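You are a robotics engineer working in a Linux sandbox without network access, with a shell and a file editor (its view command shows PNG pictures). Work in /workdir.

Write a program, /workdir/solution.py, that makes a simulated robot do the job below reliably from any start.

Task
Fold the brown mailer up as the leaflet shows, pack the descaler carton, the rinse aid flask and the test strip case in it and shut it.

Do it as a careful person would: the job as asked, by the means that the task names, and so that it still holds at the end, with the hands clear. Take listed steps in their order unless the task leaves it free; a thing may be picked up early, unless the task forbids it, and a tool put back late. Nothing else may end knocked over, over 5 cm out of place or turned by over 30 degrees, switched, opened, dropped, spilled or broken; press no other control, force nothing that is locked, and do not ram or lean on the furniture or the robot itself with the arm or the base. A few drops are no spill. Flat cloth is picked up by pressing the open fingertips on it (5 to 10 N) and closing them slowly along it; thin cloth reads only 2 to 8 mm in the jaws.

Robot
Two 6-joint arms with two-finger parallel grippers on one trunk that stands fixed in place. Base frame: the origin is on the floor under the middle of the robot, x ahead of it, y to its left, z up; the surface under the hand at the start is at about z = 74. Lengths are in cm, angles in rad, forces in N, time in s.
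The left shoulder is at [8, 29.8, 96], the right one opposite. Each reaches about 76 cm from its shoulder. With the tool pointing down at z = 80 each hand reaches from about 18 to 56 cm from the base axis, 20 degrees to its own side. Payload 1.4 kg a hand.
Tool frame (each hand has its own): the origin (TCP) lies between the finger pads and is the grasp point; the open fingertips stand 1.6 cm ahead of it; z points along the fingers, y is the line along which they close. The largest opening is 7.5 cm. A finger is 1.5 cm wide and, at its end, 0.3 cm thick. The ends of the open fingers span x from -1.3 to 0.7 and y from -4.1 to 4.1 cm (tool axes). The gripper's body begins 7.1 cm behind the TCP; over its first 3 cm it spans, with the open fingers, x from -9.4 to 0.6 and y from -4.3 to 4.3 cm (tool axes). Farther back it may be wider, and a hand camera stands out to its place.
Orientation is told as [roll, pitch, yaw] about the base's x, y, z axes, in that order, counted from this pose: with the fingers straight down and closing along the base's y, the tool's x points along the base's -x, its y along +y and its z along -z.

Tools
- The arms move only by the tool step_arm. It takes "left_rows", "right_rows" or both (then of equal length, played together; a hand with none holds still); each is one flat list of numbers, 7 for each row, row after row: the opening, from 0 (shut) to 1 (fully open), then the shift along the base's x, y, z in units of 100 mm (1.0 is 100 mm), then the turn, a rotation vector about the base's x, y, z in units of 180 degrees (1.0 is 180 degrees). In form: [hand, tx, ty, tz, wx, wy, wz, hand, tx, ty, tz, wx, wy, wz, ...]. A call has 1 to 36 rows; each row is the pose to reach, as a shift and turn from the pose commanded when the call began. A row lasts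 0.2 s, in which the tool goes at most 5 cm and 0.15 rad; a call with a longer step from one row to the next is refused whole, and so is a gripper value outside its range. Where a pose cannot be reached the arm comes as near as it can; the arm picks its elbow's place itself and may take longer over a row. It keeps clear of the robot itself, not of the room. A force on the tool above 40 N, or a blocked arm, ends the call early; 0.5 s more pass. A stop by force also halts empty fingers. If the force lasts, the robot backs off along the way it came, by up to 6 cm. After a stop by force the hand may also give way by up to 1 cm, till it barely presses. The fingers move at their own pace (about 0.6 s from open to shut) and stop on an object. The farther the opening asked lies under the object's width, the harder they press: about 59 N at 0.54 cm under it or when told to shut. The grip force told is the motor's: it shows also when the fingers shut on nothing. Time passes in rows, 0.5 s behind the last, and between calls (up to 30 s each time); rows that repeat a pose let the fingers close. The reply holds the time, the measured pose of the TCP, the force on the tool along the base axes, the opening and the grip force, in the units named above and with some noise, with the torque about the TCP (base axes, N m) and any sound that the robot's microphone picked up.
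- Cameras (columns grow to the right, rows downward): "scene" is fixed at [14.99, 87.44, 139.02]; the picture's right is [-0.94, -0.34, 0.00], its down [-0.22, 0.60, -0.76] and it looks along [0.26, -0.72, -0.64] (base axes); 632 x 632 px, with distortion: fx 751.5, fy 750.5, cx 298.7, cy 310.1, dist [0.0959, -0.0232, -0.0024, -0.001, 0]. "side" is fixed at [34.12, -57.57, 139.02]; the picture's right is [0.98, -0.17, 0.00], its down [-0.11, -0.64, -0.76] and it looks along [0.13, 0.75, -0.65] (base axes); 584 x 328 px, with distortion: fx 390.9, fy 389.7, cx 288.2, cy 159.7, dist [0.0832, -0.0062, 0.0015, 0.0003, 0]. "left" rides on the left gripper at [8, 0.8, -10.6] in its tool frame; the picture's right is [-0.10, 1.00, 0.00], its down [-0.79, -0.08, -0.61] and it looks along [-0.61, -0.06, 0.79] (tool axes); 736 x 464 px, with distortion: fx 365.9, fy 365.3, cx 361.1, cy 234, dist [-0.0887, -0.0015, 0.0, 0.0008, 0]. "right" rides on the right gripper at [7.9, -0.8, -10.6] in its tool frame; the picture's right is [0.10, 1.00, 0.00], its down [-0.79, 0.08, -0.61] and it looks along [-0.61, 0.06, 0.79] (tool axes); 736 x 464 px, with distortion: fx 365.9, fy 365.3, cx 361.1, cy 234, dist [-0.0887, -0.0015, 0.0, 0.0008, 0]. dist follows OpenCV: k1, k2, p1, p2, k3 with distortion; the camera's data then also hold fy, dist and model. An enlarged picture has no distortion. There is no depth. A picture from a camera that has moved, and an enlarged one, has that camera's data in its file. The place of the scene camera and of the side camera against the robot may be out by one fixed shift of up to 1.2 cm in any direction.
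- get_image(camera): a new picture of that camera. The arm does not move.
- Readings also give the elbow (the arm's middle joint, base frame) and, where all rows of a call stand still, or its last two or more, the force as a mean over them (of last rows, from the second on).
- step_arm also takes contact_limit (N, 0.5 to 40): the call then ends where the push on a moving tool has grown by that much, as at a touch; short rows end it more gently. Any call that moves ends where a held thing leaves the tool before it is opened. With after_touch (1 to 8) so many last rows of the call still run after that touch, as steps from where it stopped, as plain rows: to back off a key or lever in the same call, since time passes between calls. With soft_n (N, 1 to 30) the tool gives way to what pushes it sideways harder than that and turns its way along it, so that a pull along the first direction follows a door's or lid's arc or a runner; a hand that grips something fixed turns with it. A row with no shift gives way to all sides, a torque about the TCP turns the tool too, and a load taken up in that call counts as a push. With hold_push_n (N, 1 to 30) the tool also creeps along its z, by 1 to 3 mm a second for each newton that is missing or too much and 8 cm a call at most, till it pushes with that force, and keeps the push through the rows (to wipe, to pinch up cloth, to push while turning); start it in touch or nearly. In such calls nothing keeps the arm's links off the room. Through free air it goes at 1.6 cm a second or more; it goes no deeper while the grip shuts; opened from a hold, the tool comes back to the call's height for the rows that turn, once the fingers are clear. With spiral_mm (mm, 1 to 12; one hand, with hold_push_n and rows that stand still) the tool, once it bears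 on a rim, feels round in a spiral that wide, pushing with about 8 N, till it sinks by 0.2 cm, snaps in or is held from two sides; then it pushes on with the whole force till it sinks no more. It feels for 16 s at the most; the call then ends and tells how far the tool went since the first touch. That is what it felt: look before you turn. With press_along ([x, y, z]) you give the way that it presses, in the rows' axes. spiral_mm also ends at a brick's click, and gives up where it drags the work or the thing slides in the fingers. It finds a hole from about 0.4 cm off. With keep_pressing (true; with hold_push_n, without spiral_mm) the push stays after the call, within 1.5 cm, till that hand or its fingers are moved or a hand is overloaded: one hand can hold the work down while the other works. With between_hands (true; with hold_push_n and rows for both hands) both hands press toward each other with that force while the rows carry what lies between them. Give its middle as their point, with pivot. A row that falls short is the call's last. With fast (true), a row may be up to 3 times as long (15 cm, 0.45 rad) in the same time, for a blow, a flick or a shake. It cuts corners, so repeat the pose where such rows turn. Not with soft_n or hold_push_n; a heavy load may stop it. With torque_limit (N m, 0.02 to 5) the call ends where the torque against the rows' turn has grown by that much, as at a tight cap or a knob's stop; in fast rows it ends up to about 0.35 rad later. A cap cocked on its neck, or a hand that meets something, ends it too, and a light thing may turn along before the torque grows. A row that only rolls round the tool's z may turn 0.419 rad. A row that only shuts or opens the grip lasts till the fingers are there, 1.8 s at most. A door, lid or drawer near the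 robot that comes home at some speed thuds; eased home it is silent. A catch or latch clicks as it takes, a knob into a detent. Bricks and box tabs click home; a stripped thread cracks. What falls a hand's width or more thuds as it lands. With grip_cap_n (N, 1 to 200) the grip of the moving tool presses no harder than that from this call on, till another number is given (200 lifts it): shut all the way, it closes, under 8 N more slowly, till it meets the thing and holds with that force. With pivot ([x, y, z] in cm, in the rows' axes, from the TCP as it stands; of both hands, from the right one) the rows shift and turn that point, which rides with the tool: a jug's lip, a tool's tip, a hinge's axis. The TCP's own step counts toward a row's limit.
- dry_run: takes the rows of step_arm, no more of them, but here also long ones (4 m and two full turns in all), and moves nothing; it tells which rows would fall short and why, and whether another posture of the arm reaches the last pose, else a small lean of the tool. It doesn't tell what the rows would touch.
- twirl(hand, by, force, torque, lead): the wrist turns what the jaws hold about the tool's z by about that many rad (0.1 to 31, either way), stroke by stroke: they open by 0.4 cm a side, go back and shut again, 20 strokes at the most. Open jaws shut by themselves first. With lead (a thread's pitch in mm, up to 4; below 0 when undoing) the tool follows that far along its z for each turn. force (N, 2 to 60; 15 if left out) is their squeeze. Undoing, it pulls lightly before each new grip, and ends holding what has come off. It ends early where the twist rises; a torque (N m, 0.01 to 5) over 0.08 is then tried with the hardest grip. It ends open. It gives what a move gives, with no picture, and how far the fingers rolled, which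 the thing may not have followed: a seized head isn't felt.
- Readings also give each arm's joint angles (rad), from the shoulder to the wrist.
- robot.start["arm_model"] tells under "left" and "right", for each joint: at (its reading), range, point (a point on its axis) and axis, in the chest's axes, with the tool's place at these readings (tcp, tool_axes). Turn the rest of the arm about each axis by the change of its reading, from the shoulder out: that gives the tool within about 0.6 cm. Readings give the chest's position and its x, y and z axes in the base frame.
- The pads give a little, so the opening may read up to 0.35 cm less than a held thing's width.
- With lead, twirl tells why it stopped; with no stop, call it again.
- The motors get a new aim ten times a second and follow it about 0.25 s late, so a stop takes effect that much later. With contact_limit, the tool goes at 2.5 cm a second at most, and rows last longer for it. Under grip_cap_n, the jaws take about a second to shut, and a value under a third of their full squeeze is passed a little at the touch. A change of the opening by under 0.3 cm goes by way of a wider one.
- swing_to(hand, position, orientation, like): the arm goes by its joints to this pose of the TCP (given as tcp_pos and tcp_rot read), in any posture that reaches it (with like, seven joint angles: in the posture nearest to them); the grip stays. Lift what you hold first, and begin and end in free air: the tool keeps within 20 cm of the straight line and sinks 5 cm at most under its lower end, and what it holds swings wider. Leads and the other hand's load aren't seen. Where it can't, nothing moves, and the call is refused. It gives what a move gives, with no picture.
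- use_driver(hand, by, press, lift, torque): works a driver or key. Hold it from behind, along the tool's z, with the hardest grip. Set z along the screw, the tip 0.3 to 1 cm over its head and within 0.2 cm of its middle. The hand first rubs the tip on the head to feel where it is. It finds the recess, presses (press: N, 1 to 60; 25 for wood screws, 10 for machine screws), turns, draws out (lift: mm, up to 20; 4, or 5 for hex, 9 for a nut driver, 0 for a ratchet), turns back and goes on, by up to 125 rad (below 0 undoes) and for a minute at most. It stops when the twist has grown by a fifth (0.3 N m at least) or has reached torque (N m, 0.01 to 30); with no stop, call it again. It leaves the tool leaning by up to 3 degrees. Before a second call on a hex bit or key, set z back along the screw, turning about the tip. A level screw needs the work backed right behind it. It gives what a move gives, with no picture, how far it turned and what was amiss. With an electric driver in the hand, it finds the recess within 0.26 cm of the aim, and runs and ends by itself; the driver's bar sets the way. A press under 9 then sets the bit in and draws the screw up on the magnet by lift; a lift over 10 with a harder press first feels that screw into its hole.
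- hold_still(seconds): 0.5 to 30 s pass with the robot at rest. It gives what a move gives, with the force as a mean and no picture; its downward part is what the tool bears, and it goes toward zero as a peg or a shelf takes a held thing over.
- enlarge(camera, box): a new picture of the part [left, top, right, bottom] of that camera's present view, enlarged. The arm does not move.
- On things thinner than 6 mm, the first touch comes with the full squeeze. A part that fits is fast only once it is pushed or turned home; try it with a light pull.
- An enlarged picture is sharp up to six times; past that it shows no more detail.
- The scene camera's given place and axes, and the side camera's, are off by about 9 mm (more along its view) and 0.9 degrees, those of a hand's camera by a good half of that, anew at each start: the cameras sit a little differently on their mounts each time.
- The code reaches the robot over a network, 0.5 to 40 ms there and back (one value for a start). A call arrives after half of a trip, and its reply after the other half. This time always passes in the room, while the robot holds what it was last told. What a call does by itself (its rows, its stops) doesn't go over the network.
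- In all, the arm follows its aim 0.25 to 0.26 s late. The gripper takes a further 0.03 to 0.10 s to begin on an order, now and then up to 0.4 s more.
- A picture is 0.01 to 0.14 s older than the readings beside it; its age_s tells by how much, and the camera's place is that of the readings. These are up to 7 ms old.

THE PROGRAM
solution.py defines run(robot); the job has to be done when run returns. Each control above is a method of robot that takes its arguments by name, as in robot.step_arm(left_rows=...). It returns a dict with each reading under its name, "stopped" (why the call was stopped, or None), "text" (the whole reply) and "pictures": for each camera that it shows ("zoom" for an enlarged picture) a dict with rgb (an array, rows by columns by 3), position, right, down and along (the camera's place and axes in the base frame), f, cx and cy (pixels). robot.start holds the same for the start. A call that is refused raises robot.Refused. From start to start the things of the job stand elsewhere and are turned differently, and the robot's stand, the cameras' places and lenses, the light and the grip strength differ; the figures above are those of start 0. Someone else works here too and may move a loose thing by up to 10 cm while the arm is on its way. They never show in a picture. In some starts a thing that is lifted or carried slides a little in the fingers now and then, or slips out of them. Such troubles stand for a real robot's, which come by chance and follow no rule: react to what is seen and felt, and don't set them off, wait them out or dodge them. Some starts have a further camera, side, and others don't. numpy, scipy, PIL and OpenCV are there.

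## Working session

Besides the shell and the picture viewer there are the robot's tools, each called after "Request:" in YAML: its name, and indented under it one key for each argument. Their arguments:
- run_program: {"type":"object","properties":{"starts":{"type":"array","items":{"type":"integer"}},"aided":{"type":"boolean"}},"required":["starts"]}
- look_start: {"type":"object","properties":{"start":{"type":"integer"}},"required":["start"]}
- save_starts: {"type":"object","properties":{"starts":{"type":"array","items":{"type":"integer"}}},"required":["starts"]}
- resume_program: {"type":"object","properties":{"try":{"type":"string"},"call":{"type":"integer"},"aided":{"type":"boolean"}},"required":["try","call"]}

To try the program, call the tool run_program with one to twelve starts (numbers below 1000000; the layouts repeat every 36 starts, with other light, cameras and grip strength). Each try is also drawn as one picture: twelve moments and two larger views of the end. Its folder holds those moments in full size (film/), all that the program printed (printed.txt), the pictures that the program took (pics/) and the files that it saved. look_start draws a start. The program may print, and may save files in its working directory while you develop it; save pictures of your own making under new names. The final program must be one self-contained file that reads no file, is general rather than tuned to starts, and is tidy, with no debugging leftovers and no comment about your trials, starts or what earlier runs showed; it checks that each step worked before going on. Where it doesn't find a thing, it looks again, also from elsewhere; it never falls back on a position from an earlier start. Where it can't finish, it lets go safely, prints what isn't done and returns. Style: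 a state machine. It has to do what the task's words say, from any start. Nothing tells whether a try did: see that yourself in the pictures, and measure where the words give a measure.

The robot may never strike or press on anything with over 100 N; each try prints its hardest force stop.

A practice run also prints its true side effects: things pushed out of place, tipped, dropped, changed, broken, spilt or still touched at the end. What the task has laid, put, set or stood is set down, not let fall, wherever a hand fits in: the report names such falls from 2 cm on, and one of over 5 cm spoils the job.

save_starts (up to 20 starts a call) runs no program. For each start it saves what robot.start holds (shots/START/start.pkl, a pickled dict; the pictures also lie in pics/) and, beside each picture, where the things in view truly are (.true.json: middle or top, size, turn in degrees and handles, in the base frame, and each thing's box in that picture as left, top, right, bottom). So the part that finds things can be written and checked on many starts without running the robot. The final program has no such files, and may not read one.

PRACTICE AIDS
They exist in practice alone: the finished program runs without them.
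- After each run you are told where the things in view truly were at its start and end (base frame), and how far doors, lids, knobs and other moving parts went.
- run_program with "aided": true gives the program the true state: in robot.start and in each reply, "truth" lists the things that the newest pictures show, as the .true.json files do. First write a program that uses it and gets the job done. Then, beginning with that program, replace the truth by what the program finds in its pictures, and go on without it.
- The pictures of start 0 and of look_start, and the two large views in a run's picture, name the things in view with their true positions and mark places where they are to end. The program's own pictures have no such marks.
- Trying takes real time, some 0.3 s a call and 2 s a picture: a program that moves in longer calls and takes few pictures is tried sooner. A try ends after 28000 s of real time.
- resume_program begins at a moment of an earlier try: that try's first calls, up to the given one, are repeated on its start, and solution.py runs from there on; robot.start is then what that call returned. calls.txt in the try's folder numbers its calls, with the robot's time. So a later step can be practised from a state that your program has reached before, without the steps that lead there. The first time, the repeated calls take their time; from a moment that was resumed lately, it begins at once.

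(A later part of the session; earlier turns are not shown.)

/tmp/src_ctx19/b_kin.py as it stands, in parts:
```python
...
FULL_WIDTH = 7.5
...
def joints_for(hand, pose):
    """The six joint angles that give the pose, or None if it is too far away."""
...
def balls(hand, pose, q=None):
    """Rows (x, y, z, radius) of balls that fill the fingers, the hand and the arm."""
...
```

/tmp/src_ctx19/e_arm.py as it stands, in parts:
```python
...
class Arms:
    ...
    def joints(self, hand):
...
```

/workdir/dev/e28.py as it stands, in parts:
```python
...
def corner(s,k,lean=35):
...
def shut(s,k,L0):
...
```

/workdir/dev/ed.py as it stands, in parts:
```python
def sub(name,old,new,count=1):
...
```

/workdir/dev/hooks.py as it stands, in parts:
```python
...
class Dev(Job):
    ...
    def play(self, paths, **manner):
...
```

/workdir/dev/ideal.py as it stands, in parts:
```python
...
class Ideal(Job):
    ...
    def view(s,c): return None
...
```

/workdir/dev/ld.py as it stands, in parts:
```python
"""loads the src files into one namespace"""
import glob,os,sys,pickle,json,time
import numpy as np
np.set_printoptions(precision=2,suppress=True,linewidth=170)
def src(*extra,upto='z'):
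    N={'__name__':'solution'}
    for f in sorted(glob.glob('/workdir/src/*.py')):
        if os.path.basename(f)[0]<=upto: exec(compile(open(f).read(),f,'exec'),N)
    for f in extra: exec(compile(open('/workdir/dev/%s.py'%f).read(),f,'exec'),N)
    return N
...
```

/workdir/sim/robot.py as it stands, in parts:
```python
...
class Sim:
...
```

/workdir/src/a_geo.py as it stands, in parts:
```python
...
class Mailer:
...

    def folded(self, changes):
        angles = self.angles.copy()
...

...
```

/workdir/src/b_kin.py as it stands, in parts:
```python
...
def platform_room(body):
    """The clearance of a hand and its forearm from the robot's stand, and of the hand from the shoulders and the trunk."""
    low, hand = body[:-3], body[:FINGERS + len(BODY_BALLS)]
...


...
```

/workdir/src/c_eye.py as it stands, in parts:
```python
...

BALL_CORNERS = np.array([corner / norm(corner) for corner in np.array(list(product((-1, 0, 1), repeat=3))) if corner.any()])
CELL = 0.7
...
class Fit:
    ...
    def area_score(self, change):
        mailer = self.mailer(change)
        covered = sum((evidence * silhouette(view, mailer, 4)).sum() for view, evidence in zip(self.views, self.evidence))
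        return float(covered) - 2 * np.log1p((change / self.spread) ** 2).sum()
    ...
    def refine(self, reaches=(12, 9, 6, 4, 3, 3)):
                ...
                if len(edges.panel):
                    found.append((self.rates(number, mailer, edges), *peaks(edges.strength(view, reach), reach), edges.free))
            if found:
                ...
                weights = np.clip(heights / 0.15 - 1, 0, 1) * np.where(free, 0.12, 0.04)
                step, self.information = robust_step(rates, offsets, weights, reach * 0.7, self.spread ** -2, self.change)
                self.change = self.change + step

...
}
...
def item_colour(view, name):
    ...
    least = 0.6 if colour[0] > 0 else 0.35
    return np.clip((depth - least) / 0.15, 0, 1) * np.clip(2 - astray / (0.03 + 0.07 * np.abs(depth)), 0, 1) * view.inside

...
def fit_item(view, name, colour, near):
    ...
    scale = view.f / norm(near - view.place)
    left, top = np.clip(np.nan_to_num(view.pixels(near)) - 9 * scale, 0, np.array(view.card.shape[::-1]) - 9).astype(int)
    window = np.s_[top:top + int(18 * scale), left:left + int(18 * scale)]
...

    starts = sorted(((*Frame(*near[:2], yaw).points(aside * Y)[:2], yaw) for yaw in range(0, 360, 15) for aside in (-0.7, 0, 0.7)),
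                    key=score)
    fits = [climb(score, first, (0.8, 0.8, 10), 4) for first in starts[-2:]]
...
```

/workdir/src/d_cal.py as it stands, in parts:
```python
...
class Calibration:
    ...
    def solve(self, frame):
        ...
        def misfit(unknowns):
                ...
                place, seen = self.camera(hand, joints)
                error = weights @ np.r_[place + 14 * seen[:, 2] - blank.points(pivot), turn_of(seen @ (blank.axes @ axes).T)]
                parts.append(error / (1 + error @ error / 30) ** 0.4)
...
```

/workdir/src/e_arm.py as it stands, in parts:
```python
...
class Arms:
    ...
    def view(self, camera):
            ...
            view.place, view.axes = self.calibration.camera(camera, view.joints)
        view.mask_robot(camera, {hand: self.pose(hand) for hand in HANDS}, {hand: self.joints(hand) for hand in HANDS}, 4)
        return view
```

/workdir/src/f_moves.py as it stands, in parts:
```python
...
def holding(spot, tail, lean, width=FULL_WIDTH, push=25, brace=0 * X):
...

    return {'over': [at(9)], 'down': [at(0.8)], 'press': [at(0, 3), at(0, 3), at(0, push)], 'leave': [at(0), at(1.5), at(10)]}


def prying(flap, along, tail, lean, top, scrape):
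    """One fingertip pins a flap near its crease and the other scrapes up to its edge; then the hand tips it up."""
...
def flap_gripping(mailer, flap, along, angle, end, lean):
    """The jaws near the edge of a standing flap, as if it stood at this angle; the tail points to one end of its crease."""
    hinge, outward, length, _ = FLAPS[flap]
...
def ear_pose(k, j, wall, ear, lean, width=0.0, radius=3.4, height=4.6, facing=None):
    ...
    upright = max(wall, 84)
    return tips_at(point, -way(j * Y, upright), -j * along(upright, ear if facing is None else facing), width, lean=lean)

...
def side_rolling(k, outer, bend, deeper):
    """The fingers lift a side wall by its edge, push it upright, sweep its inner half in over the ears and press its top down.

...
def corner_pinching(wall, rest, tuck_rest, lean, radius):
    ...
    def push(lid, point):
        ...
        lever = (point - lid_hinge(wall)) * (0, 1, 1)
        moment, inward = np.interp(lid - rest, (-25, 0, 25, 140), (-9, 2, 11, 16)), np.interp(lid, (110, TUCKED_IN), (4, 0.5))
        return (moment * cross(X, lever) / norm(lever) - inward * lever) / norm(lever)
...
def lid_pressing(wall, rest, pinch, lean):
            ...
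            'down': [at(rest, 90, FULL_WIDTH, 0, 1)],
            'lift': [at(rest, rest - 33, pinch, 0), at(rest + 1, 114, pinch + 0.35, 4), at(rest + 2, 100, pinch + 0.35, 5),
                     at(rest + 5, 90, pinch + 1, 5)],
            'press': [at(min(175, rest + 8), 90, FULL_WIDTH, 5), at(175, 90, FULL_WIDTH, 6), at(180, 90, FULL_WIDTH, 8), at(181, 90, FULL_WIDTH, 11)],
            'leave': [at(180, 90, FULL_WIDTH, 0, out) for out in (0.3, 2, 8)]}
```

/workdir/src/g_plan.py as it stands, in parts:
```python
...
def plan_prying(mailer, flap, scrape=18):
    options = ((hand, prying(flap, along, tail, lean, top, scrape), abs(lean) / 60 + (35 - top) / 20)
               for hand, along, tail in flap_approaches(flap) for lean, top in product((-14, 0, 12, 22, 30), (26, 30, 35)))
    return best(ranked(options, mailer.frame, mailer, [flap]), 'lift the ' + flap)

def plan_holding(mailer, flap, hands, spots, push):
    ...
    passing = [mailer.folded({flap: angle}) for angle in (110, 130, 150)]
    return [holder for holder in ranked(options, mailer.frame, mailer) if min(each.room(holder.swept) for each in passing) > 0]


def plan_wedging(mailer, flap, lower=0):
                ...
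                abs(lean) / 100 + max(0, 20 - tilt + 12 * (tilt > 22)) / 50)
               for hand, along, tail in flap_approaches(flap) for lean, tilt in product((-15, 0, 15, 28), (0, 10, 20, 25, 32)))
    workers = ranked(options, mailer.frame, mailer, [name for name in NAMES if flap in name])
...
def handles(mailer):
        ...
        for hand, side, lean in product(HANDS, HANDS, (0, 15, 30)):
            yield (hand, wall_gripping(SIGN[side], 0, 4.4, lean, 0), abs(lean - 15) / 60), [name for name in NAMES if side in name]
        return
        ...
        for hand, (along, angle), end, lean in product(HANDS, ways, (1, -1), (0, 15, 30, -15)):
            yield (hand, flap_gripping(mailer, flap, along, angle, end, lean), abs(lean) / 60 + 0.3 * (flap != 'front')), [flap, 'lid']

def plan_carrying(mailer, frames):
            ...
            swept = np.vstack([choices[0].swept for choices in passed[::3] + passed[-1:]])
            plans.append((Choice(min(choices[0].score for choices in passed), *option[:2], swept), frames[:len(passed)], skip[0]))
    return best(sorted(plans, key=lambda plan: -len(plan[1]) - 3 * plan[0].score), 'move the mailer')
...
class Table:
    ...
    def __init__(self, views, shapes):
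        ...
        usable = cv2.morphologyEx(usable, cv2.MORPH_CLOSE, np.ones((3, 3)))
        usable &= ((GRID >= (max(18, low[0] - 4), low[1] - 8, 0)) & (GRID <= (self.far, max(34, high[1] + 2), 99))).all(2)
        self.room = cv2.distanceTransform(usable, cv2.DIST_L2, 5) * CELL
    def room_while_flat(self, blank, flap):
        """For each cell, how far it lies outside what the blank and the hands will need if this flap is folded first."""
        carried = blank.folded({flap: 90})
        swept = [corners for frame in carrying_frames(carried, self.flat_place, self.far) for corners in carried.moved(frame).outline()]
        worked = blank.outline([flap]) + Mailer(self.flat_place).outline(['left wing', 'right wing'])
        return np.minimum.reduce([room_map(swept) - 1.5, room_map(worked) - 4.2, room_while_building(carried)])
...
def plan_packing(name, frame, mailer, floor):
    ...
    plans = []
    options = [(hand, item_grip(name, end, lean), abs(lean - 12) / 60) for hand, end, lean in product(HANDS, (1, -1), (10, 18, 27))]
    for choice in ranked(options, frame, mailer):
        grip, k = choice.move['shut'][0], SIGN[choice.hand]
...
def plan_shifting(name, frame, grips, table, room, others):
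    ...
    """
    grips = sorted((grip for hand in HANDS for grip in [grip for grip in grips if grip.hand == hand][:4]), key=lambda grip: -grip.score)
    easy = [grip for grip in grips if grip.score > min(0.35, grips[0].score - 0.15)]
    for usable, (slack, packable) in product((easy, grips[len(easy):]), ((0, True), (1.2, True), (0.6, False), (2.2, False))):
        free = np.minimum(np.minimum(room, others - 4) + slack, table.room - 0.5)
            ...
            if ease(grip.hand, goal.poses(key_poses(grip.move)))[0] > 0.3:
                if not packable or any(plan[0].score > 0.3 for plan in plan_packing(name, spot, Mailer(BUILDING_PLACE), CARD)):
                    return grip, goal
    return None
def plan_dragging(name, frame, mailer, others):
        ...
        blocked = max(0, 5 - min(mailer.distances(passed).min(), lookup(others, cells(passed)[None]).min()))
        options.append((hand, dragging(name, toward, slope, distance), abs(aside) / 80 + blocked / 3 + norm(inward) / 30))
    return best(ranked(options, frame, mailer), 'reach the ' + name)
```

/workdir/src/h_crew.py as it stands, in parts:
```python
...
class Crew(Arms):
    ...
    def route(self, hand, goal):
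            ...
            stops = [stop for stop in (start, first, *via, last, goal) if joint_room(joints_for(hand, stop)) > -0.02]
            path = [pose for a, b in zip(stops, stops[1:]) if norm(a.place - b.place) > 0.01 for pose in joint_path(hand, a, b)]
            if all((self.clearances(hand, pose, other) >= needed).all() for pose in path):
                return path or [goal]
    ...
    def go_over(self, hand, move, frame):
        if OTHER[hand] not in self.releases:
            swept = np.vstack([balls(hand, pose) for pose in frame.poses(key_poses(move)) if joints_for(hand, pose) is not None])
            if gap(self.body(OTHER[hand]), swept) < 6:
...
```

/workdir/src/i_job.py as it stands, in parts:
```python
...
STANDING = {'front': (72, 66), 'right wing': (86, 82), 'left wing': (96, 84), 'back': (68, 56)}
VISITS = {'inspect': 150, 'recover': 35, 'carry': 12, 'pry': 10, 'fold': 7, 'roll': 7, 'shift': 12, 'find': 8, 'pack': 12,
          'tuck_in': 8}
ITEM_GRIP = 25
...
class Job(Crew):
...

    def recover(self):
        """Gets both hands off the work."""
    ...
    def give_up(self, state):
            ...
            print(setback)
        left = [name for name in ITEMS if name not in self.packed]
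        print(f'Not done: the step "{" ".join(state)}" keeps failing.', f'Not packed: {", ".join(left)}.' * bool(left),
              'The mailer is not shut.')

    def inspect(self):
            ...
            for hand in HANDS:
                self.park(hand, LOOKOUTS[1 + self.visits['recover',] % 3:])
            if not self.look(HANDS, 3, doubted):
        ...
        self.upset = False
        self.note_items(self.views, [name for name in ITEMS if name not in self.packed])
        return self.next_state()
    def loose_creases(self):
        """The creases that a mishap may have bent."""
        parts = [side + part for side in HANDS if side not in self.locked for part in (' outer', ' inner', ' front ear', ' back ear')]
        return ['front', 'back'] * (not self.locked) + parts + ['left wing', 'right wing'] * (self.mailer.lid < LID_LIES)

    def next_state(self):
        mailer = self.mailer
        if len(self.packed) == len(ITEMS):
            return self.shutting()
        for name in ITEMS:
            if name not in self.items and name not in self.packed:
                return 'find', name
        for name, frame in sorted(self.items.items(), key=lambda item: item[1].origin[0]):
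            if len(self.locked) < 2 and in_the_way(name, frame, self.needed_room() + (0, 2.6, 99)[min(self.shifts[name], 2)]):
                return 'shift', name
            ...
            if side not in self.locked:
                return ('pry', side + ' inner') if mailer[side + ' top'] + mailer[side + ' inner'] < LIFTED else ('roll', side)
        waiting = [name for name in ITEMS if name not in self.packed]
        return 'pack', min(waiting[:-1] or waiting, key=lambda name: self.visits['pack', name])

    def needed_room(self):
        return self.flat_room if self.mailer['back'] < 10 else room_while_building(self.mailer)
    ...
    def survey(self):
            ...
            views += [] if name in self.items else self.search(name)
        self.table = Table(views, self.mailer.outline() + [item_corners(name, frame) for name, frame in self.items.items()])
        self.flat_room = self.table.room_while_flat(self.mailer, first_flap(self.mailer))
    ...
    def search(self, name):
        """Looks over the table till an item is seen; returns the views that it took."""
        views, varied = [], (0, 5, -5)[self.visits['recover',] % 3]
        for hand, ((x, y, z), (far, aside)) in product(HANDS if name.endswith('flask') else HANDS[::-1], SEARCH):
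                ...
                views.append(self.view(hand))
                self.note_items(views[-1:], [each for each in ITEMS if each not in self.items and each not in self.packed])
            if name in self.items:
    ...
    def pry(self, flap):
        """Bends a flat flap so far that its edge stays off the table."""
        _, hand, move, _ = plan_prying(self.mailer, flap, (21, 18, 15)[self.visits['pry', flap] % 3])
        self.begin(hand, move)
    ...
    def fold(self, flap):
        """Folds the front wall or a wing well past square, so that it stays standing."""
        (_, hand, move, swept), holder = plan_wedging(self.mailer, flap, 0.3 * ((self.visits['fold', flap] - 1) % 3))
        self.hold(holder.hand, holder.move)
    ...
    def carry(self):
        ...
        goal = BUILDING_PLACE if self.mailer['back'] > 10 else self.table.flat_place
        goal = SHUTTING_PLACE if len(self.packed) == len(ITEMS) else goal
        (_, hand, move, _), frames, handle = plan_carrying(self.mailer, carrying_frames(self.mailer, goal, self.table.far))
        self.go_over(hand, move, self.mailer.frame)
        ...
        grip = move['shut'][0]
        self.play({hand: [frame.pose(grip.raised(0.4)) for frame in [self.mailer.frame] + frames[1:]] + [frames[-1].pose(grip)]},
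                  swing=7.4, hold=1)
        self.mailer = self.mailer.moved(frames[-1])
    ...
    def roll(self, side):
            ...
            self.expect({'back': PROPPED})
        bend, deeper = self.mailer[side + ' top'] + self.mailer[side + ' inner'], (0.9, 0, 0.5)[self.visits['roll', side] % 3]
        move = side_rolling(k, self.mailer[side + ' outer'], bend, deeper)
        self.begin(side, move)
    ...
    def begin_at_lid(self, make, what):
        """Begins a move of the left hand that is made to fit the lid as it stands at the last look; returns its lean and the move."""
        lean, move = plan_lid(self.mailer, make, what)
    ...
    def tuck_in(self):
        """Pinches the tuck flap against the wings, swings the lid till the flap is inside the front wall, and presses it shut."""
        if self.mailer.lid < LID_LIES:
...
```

```bash
cd /workdir; cp -r src /tmp/src_ctx20a; sim/run - <<'E'
from ed import *
sub('b','''"""The clearance of a hand and its forearm from the robot's stand, and of the hand from the shoulders and the trunk."""''','''"""The clearance of a hand and its forearm from the robot's stand, and of the hand from the robot's body."""''')
sub('c','''BALL_CORNERS = np.array([corner / norm(corner) for corner in np.array(list(product((-1, 0, 1), repeat=3))) if corner.any()])''','''BALL_CORNERS = np.array([vec(*corner) / norm(corner) for corner in product((-1, 0, 1), repeat=3) if any(corner)])''')
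sub('c','''sum((evidence * silhouette(view, mailer, 4)).sum() for view, evidence in zip(self.views, self.evidence))''','''sum((seen * silhouette(view, mailer, 4)).sum() for view, seen in zip(self.views, self.evidence))''')
sub('c','''                    found.append((self.rates(number, mailer, edges), *peaks(edges.strength(view, reach), reach), edges.free))''','''                    nearest = peaks(edges.strength(view, reach), reach)
                    found.append((self.rates(number, mailer, edges), *nearest, edges.free))''')
sub('c','''robust_step(rates, offsets, weights, reach * 0.7, self.spread ** -2, self.change)''','''robust_step(rates, offsets, weights, reach * 0.7,
                                                     self.spread ** -2, self.change)''')
sub('c','''    return np.clip((depth - least) / 0.15, 0, 1) * np.clip(2 - astray / (0.03 + 0.07 * np.abs(depth)), 0, 1) * view.inside''','''    pure = np.clip(2 - astray / (0.03 + 0.07 * np.abs(depth)), 0, 1)
    return np.clip((depth - least) / 0.15, 0, 1) * pure * view.inside''')
sub('c','''    left, top = np.clip(np.nan_to_num(view.pixels(near)) - 9 * scale, 0, np.array(view.card.shape[::-1]) - 9).astype(int)''','''    corner = np.nan_to_num(view.pixels(near)) - 9 * scale
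    left, top = np.clip(corner, 0, np.array(view.card.shape[::-1]) - 9).astype(int)''')
sub('c','''    starts = sorted(((*Frame(*near[:2], yaw).points(aside * Y)[:2], yaw) for yaw in range(0, 360, 15) for aside in (-0.7, 0, 0.7)),
                    key=score)''','''    starts = sorted(((*Frame(*near[:2], yaw).points(aside * Y)[:2], yaw)
                     for yaw, aside in product(range(0, 360, 15), (-0.7, 0, 0.7))), key=score)''')
sub('d','''                error = weights @ np.r_[place + 14 * seen[:, 2] - blank.points(pivot), turn_of(seen @ (blank.axes @ axes).T)]''','''                shift, swing = place + 14 * seen[:, 2] - blank.points(pivot), turn_of(seen @ (blank.axes @ axes).T)
                error = weights @ np.r_[shift, swing]''')
sub('e','''        view.mask_robot(camera, {hand: self.pose(hand) for hand in HANDS}, {hand: self.joints(hand) for hand in HANDS}, 4)''','''        poses, joints = ({hand: each(hand) for hand in HANDS} for each in (self.pose, self.joints))
        view.mask_robot(camera, poses, joints, 4)''')
sub('f','''    return {'over': [at(9)], 'down': [at(0.8)], 'press': [at(0, 3), at(0, 3), at(0, push)], 'leave': [at(0), at(1.5), at(10)]}''','''    return {'over': [at(9)],
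            'down': [at(0.8)],
            'press': [at(0, 3), at(0, 3), at(0, push)],
            'leave': [at(0), at(1.5), at(10)]}''')
sub('f','''"""The jaws near the edge of a standing flap, as if it stood at this angle; the tail points to one end of its crease."""''','''"""The jaws near the edge of a flap, as if it stood at this angle; the tail points to one end of its crease."""''')
sub('f','''    return tips_at(point, -way(j * Y, upright), -j * along(upright, ear if facing is None else facing), width, lean=lean)''','''    tail = -j * along(upright, ear if facing is None else facing)
    return tips_at(point, -way(j * Y, upright), tail, width, lean=lean)''')
sub('f','''"""The fingers lift a side wall by its edge, push it upright, sweep its inner half in over the ears and press its top down.''','''"""The fingers lift a side wall, push it upright, sweep its inner half in over the ears and press its top down.''')
sub('f','''        moment, inward = np.interp(lid - rest, (-25, 0, 25, 140), (-9, 2, 11, 16)), np.interp(lid, (110, TUCKED_IN), (4, 0.5))''','''        moment = np.interp(lid - rest, (-25, 0, 25, 140), (-9, 2, 11, 16))
        inward = np.interp(lid, (110, TUCKED_IN), (4, 0.5))''')
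sub('f','''at(rest + 1, 114, pinch + 0.35, 4), at(rest + 2, 100, pinch + 0.35, 5),
                     at(rest + 5''','''at(rest + 1, 114, pinch + 0.35, 4),
                     at(rest + 2, 100, pinch + 0.35, 5), at(rest + 5''')
sub('f','''[at(min(175, rest + 8), 90, FULL_WIDTH, 5), at(175, 90, FULL_WIDTH, 6), at(180, 90, FULL_WIDTH, 8), at(181, 90, FULL_WIDTH, 11)],''','''[at(lid, 90, FULL_WIDTH, push)
                      for lid, push in ((min(175, rest + 8), 5), (175, 6), (180, 8), (181, 11))],''')
sub('g','''               for hand, along, tail in flap_approaches(flap) for lean, top in''','''               for hand, along, tail in flap_approaches(flap)
               for lean, top in''')
sub('g','''    return [holder for holder in ranked(options, mailer.frame, mailer) if min(''','''    return [holder for holder in ranked(options, mailer.frame, mailer)
            if min(''')
sub('g','''               for hand, along, tail in flap_approaches(flap) for lean, tilt in''','''               for hand, along, tail in flap_approaches(flap)
               for lean, tilt in''')
sub('g','''            yield (hand, wall_gripping(SIGN[side], 0, 4.4, lean, 0), abs(lean - 15) / 60), [name for name in NAMES if side in name]''','''            move = wall_gripping(SIGN[side], 0, 4.4, lean, 0)
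            yield (hand, move, abs(lean - 15) / 60), [name for name in NAMES if side in name]''')
sub('g','''            yield (hand, flap_gripping(mailer, flap, along, angle, end, lean), abs(lean) / 60 + 0.3 * (flap != 'front')), [flap, 'lid']''','''            move = flap_gripping(mailer, flap, along, angle, end, lean)
            yield (hand, move, abs(lean) / 60 + 0.3 * (flap != 'front')), [flap, 'lid']''')
sub('g','''            plans.append((Choice(min(choices[0].score for choices in passed), *option[:2], swept), frames[:len(passed)], skip[0]))''','''            score = min(choices[0].score for choices in passed)
            plans.append((Choice(score, *option[:2], swept), frames[:len(passed)], skip[0]))''')
sub('g','''        usable &= ((GRID >= (max(18, low[0] - 4), low[1] - 8, 0)) & (GRID <= (self.far, max(34, high[1] + 2), 99))).all(2)''','''        usable &= (GRID >= (max(18, low[0] - 4), low[1] - 8, 0)).all(2)
        usable &= (GRID <= (self.far, max(34, high[1] + 2), 99)).all(2)''')
sub('g','''"""For each cell, how far it lies outside what the blank and the hands will need if this flap is folded first."""''','''"""For each cell, how far it lies outside what the blank and the hands need if this flap is folded first."""''')
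sub('g','''        swept = [corners for frame in carrying_frames(carried, self.flat_place, self.far) for corners in''','''        swept = [corners for frame in carrying_frames(carried, self.flat_place, self.far)
                 for corners in''')
sub('g','''abs(lean - 12) / 60) for hand, end, lean in''','''abs(lean - 12) / 60)
               for hand, end, lean in''')
sub('g','''    grips = sorted((grip for hand in HANDS for grip in [grip for grip in grips if grip.hand == hand][:4]), key=lambda grip: -grip.score)''','''    grips = [grip for hand in HANDS for grip in [grip for grip in grips if grip.hand == hand][:4]]
    grips.sort(key=lambda grip: -grip.score)''')
sub('g','''    for usable, (slack, packable) in product((easy, grips[len(easy):]), ((0, True), (1.2, True), (0.6, False), (2.2, False))):''','''    demands = ((0, True), (1.2, True), (0.6, False), (2.2, False))
    for usable, (slack, packable) in product((easy, grips[len(easy):]), demands):''')
sub('g','''                if not packable or any(plan[0].score > 0.3 for plan in plan_packing(name, spot, Mailer(BUILDING_PLACE), CARD)):''','''                if not packable or any(plan[0].score > 0.3
                                       for plan in plan_packing(name, spot, Mailer(BUILDING_PLACE), CARD)):''')
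sub('g','''        options.append((hand, dragging(name, toward, slope, distance), abs(aside) / 80 + blocked / 3 + norm(inward) / 30))''','''        cost = abs(aside) / 80 + blocked / 3 + norm(inward) / 30
        options.append((hand, dragging(name, toward, slope, distance), cost))''')
sub('h','''if norm(a.place - b.place) > 0.01 for pose in''','''if norm(a.place - b.place) > 0.01
                    for pose in''')
sub('h','''            swept = np.vstack([balls(hand, pose) for pose in frame.poses(key_poses(move)) if joints_for(hand, pose) is not None])''','''            poses = [pose for pose in frame.poses(key_poses(move)) if joints_for(hand, pose) is not None]
            swept = np.vstack([balls(hand, pose) for pose in poses])''')
sub('i','''VISITS = {'inspect': 150, 'recover': 35, 'carry': 12, 'pry': 10, 'fold': 7, 'roll': 7, 'shift': 12, 'find': 8, 'pack': 12,
          'tuck_in': 8}''','''# How often a state may be entered before the job is given up; five times where it is not named.
VISITS = {'inspect': 150, 'recover': 35, 'find': 8, 'shift': 12, 'carry': 12, 'pry': 10, 'fold': 7, 'roll': 7,
          'pack': 12, 'tuck_in': 8}''')
sub('i','''        parts = [side + part for side in HANDS if side not in self.locked for part in (' outer', ' inner', ' front ear', ' back ear')]
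        return ['front', 'back'] * (not self.locked) + parts + ['left wing', 'right wing'] * (self.mailer.lid < LID_LIES)''','''        parts = [side + part for side in HANDS if side not in self.locked
                 for part in (' outer', ' inner', ' front ear', ' back ear')]
        wings = ['left wing', 'right wing'] * (self.mailer.lid < LID_LIES)
        return ['front', 'back'] * (not self.locked) + parts + wings''')
sub('i','''            if len(self.locked) < 2 and in_the_way(name, frame, self.needed_room() + (0, 2.6, 99)[min(self.shifts[name], 2)]):''','''            slack = (0, 2.6, 99)[min(self.shifts[name], 2)]
            if len(self.locked) < 2 and in_the_way(name, frame, self.needed_room() + slack):''')
sub('i','''if mailer[side + ' top'] + mailer[side + ' inner'] < LIFTED else''','''if mailer.bend(side) < LIFTED else''')
sub('a','''    def folded(self, changes):''','''    def bend(self, side):
        """The angle between a side's outer and inner wall."""
        return self[side + ' top'] + self[side + ' inner']

    def folded(self, changes):''')
sub('i','''        bend, deeper = self.mailer[side + ' top'] + self.mailer[side + ' inner'], (0.9, 0, 0.5)[self.visits['roll', side] % 3]
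        move = side_rolling(k, self.mailer[side + ' outer'], bend, deeper)''','''        deeper = self.by_turns(('roll', side), 0, 0.5, 0.9)
        move = side_rolling(k, self.mailer[side + ' outer'], self.mailer.bend(side), deeper)''')
sub('i','''    def recover(self):''','''    def by_turns(self, state, *values):
        """The first value at a state's first visit, the next one at the next, and so on round."""
        return values[(self.visits[state] - 1) % len(values)]

    def recover(self):''')
sub('i','''(21, 18, 15)[self.visits['pry', flap] % 3]''','''self.by_turns(('pry', flap), 18, 15, 21)''')
sub('i','''0.3 * ((self.visits['fold', flap] - 1) % 3)''','''self.by_turns(('fold', flap), 0, 0.3, 0.6)''')
sub('i','''(0, 5, -5)[self.visits['recover',] % 3]''','''self.by_turns(('recover',), 5, -5, 0)''')
sub('i','''LOOKOUTS[1 + self.visits['recover',] % 3:]''','''LOOKOUTS[self.by_turns(('recover',), 2, 3, 1):]''')
sub('i','''        self.table = Table(views, self.mailer.outline() + [item_corners(name, frame) for name, frame in self.items.items()])''','''        self.table = Table(views, self.mailer.outline() + [item_corners(*item) for item in self.items.items()])''')
sub('i','''[each for each in ITEMS if each not in self.items and each not in self.packed])''','''self.missing())''')
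sub('i','''        for name in ITEMS:
            if name not in self.items and name not in self.packed:
                return 'find', name
''','''        if self.missing():
            return 'find', self.missing()[0]
''')
sub('i','''    def needed_room(self):''','''    def waiting(self):
        return [name for name in ITEMS if name not in self.packed]

    def missing(self):
        return [name for name in self.waiting() if name not in self.items]

    def needed_room(self):''')
sub('i','''        waiting = [name for name in ITEMS if name not in self.packed]
        return 'pack', min(waiting[:-1] or waiting, key''','''        return 'pack', min(self.waiting()[:-1] or self.waiting(), key''')
sub('i','''        self.note_items(self.views, [name for name in ITEMS if name not in self.packed])''','''        self.note_items(self.views, self.waiting())''')
sub('i','''        left = [name for name in ITEMS if name not in self.packed]
        print(f'Not done: the step "{" ".join(state)}" keeps failing.', f'Not packed: {", ".join(left)}.' * bool(left),
              'The mailer is not shut.')''','''        print(f'Not done: the step "{" ".join(state)}" keeps failing, and the mailer is not shut.')
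        for name in self.waiting():
            print(f'The {name} is not packed.')''')
sub('i','''        if len(self.packed) == len(ITEMS):
            return self.shutting()''','''        if not self.waiting():
            return self.shutting()''')
sub('i','''        goal = SHUTTING_PLACE if len(self.packed) == len(ITEMS) else goal
        (_, hand, move, _), frames, handle = plan_carrying(self.mailer, carrying_frames(self.mailer, goal, self.table.far))''','''        frames = carrying_frames(self.mailer, goal if self.waiting() else SHUTTING_PLACE, self.table.far)
        (_, hand, move, _), frames, handle = plan_carrying(self.mailer, frames)''')
sub('i','''        self.play({hand: [frame.pose(grip.raised(0.4)) for frame in [self.mailer.frame] + frames[1:]] + [frames[-1].pose(grip)]},
                  swing=7.4, hold=1)''','''        path = [frame.pose(grip.raised(0.4)) for frame in [self.mailer.frame] + frames[1:]]
        self.play({hand: path + [frames[-1].pose(grip)]}, swing=7.4, hold=1)''')
sub('i','''"""Begins a move of the left hand that is made to fit the lid as it stands at the last look; returns its lean and the move."""''','''"""Begins a move of the left hand that fits the lid as the last look shows it; returns its lean and the move."""''')
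sub('i','''"""Pinches the tuck flap against the wings, swings the lid till the flap is inside the front wall, and presses it shut."""''','''"""Pinches the tuck flap against the wings, swings it inside the front wall, and presses the lid shut."""''')
E
for f in src/*.py; do awk -v f=${f:4:1} 'length>120{print f":"NR":"$0}' $f; done; python3 dev/build.py; timeout 500 sim/run dev/ideal.py 3 5 2>&1 | tail -8 | cut -c1-400
```

```text
2762 lines
3 surve shift.raf shift.dc shift.tsc F carry RW LW crank carry SIDES PACK LID t841 cpu15 | OK; 
5 surve F carry RW LW crank SIDES pack.tsc pack.dc pack.tsc shift.tsc drag.tsc pack.tsc pack.raf pack.raf shift.raf pack.raf LID t790 cpu12 | OK; 
```

```bash
cd /workdir; wc -l solution.py src/*; ls; ls -d runs/* 2>/dev/null | tail -5
```

```text
  2761 solution.py
   304 src/a_geo.py
   145 src/b_kin.py
   441 src/c_eye.py
   112 src/d_cal.py
   194 src/e_arm.py
   345 src/f_moves.py
   290 src/g_plan.py
   196 src/h_crew.py
   512 src/i_job.py
  5300 total
data
dev
keep_081.py
pics
runs
shots
sim
solution.py
src
start0
view
runs/082_start109
runs/082_start110
runs/082_start111
runs/083_start109
runs/084_start107
```

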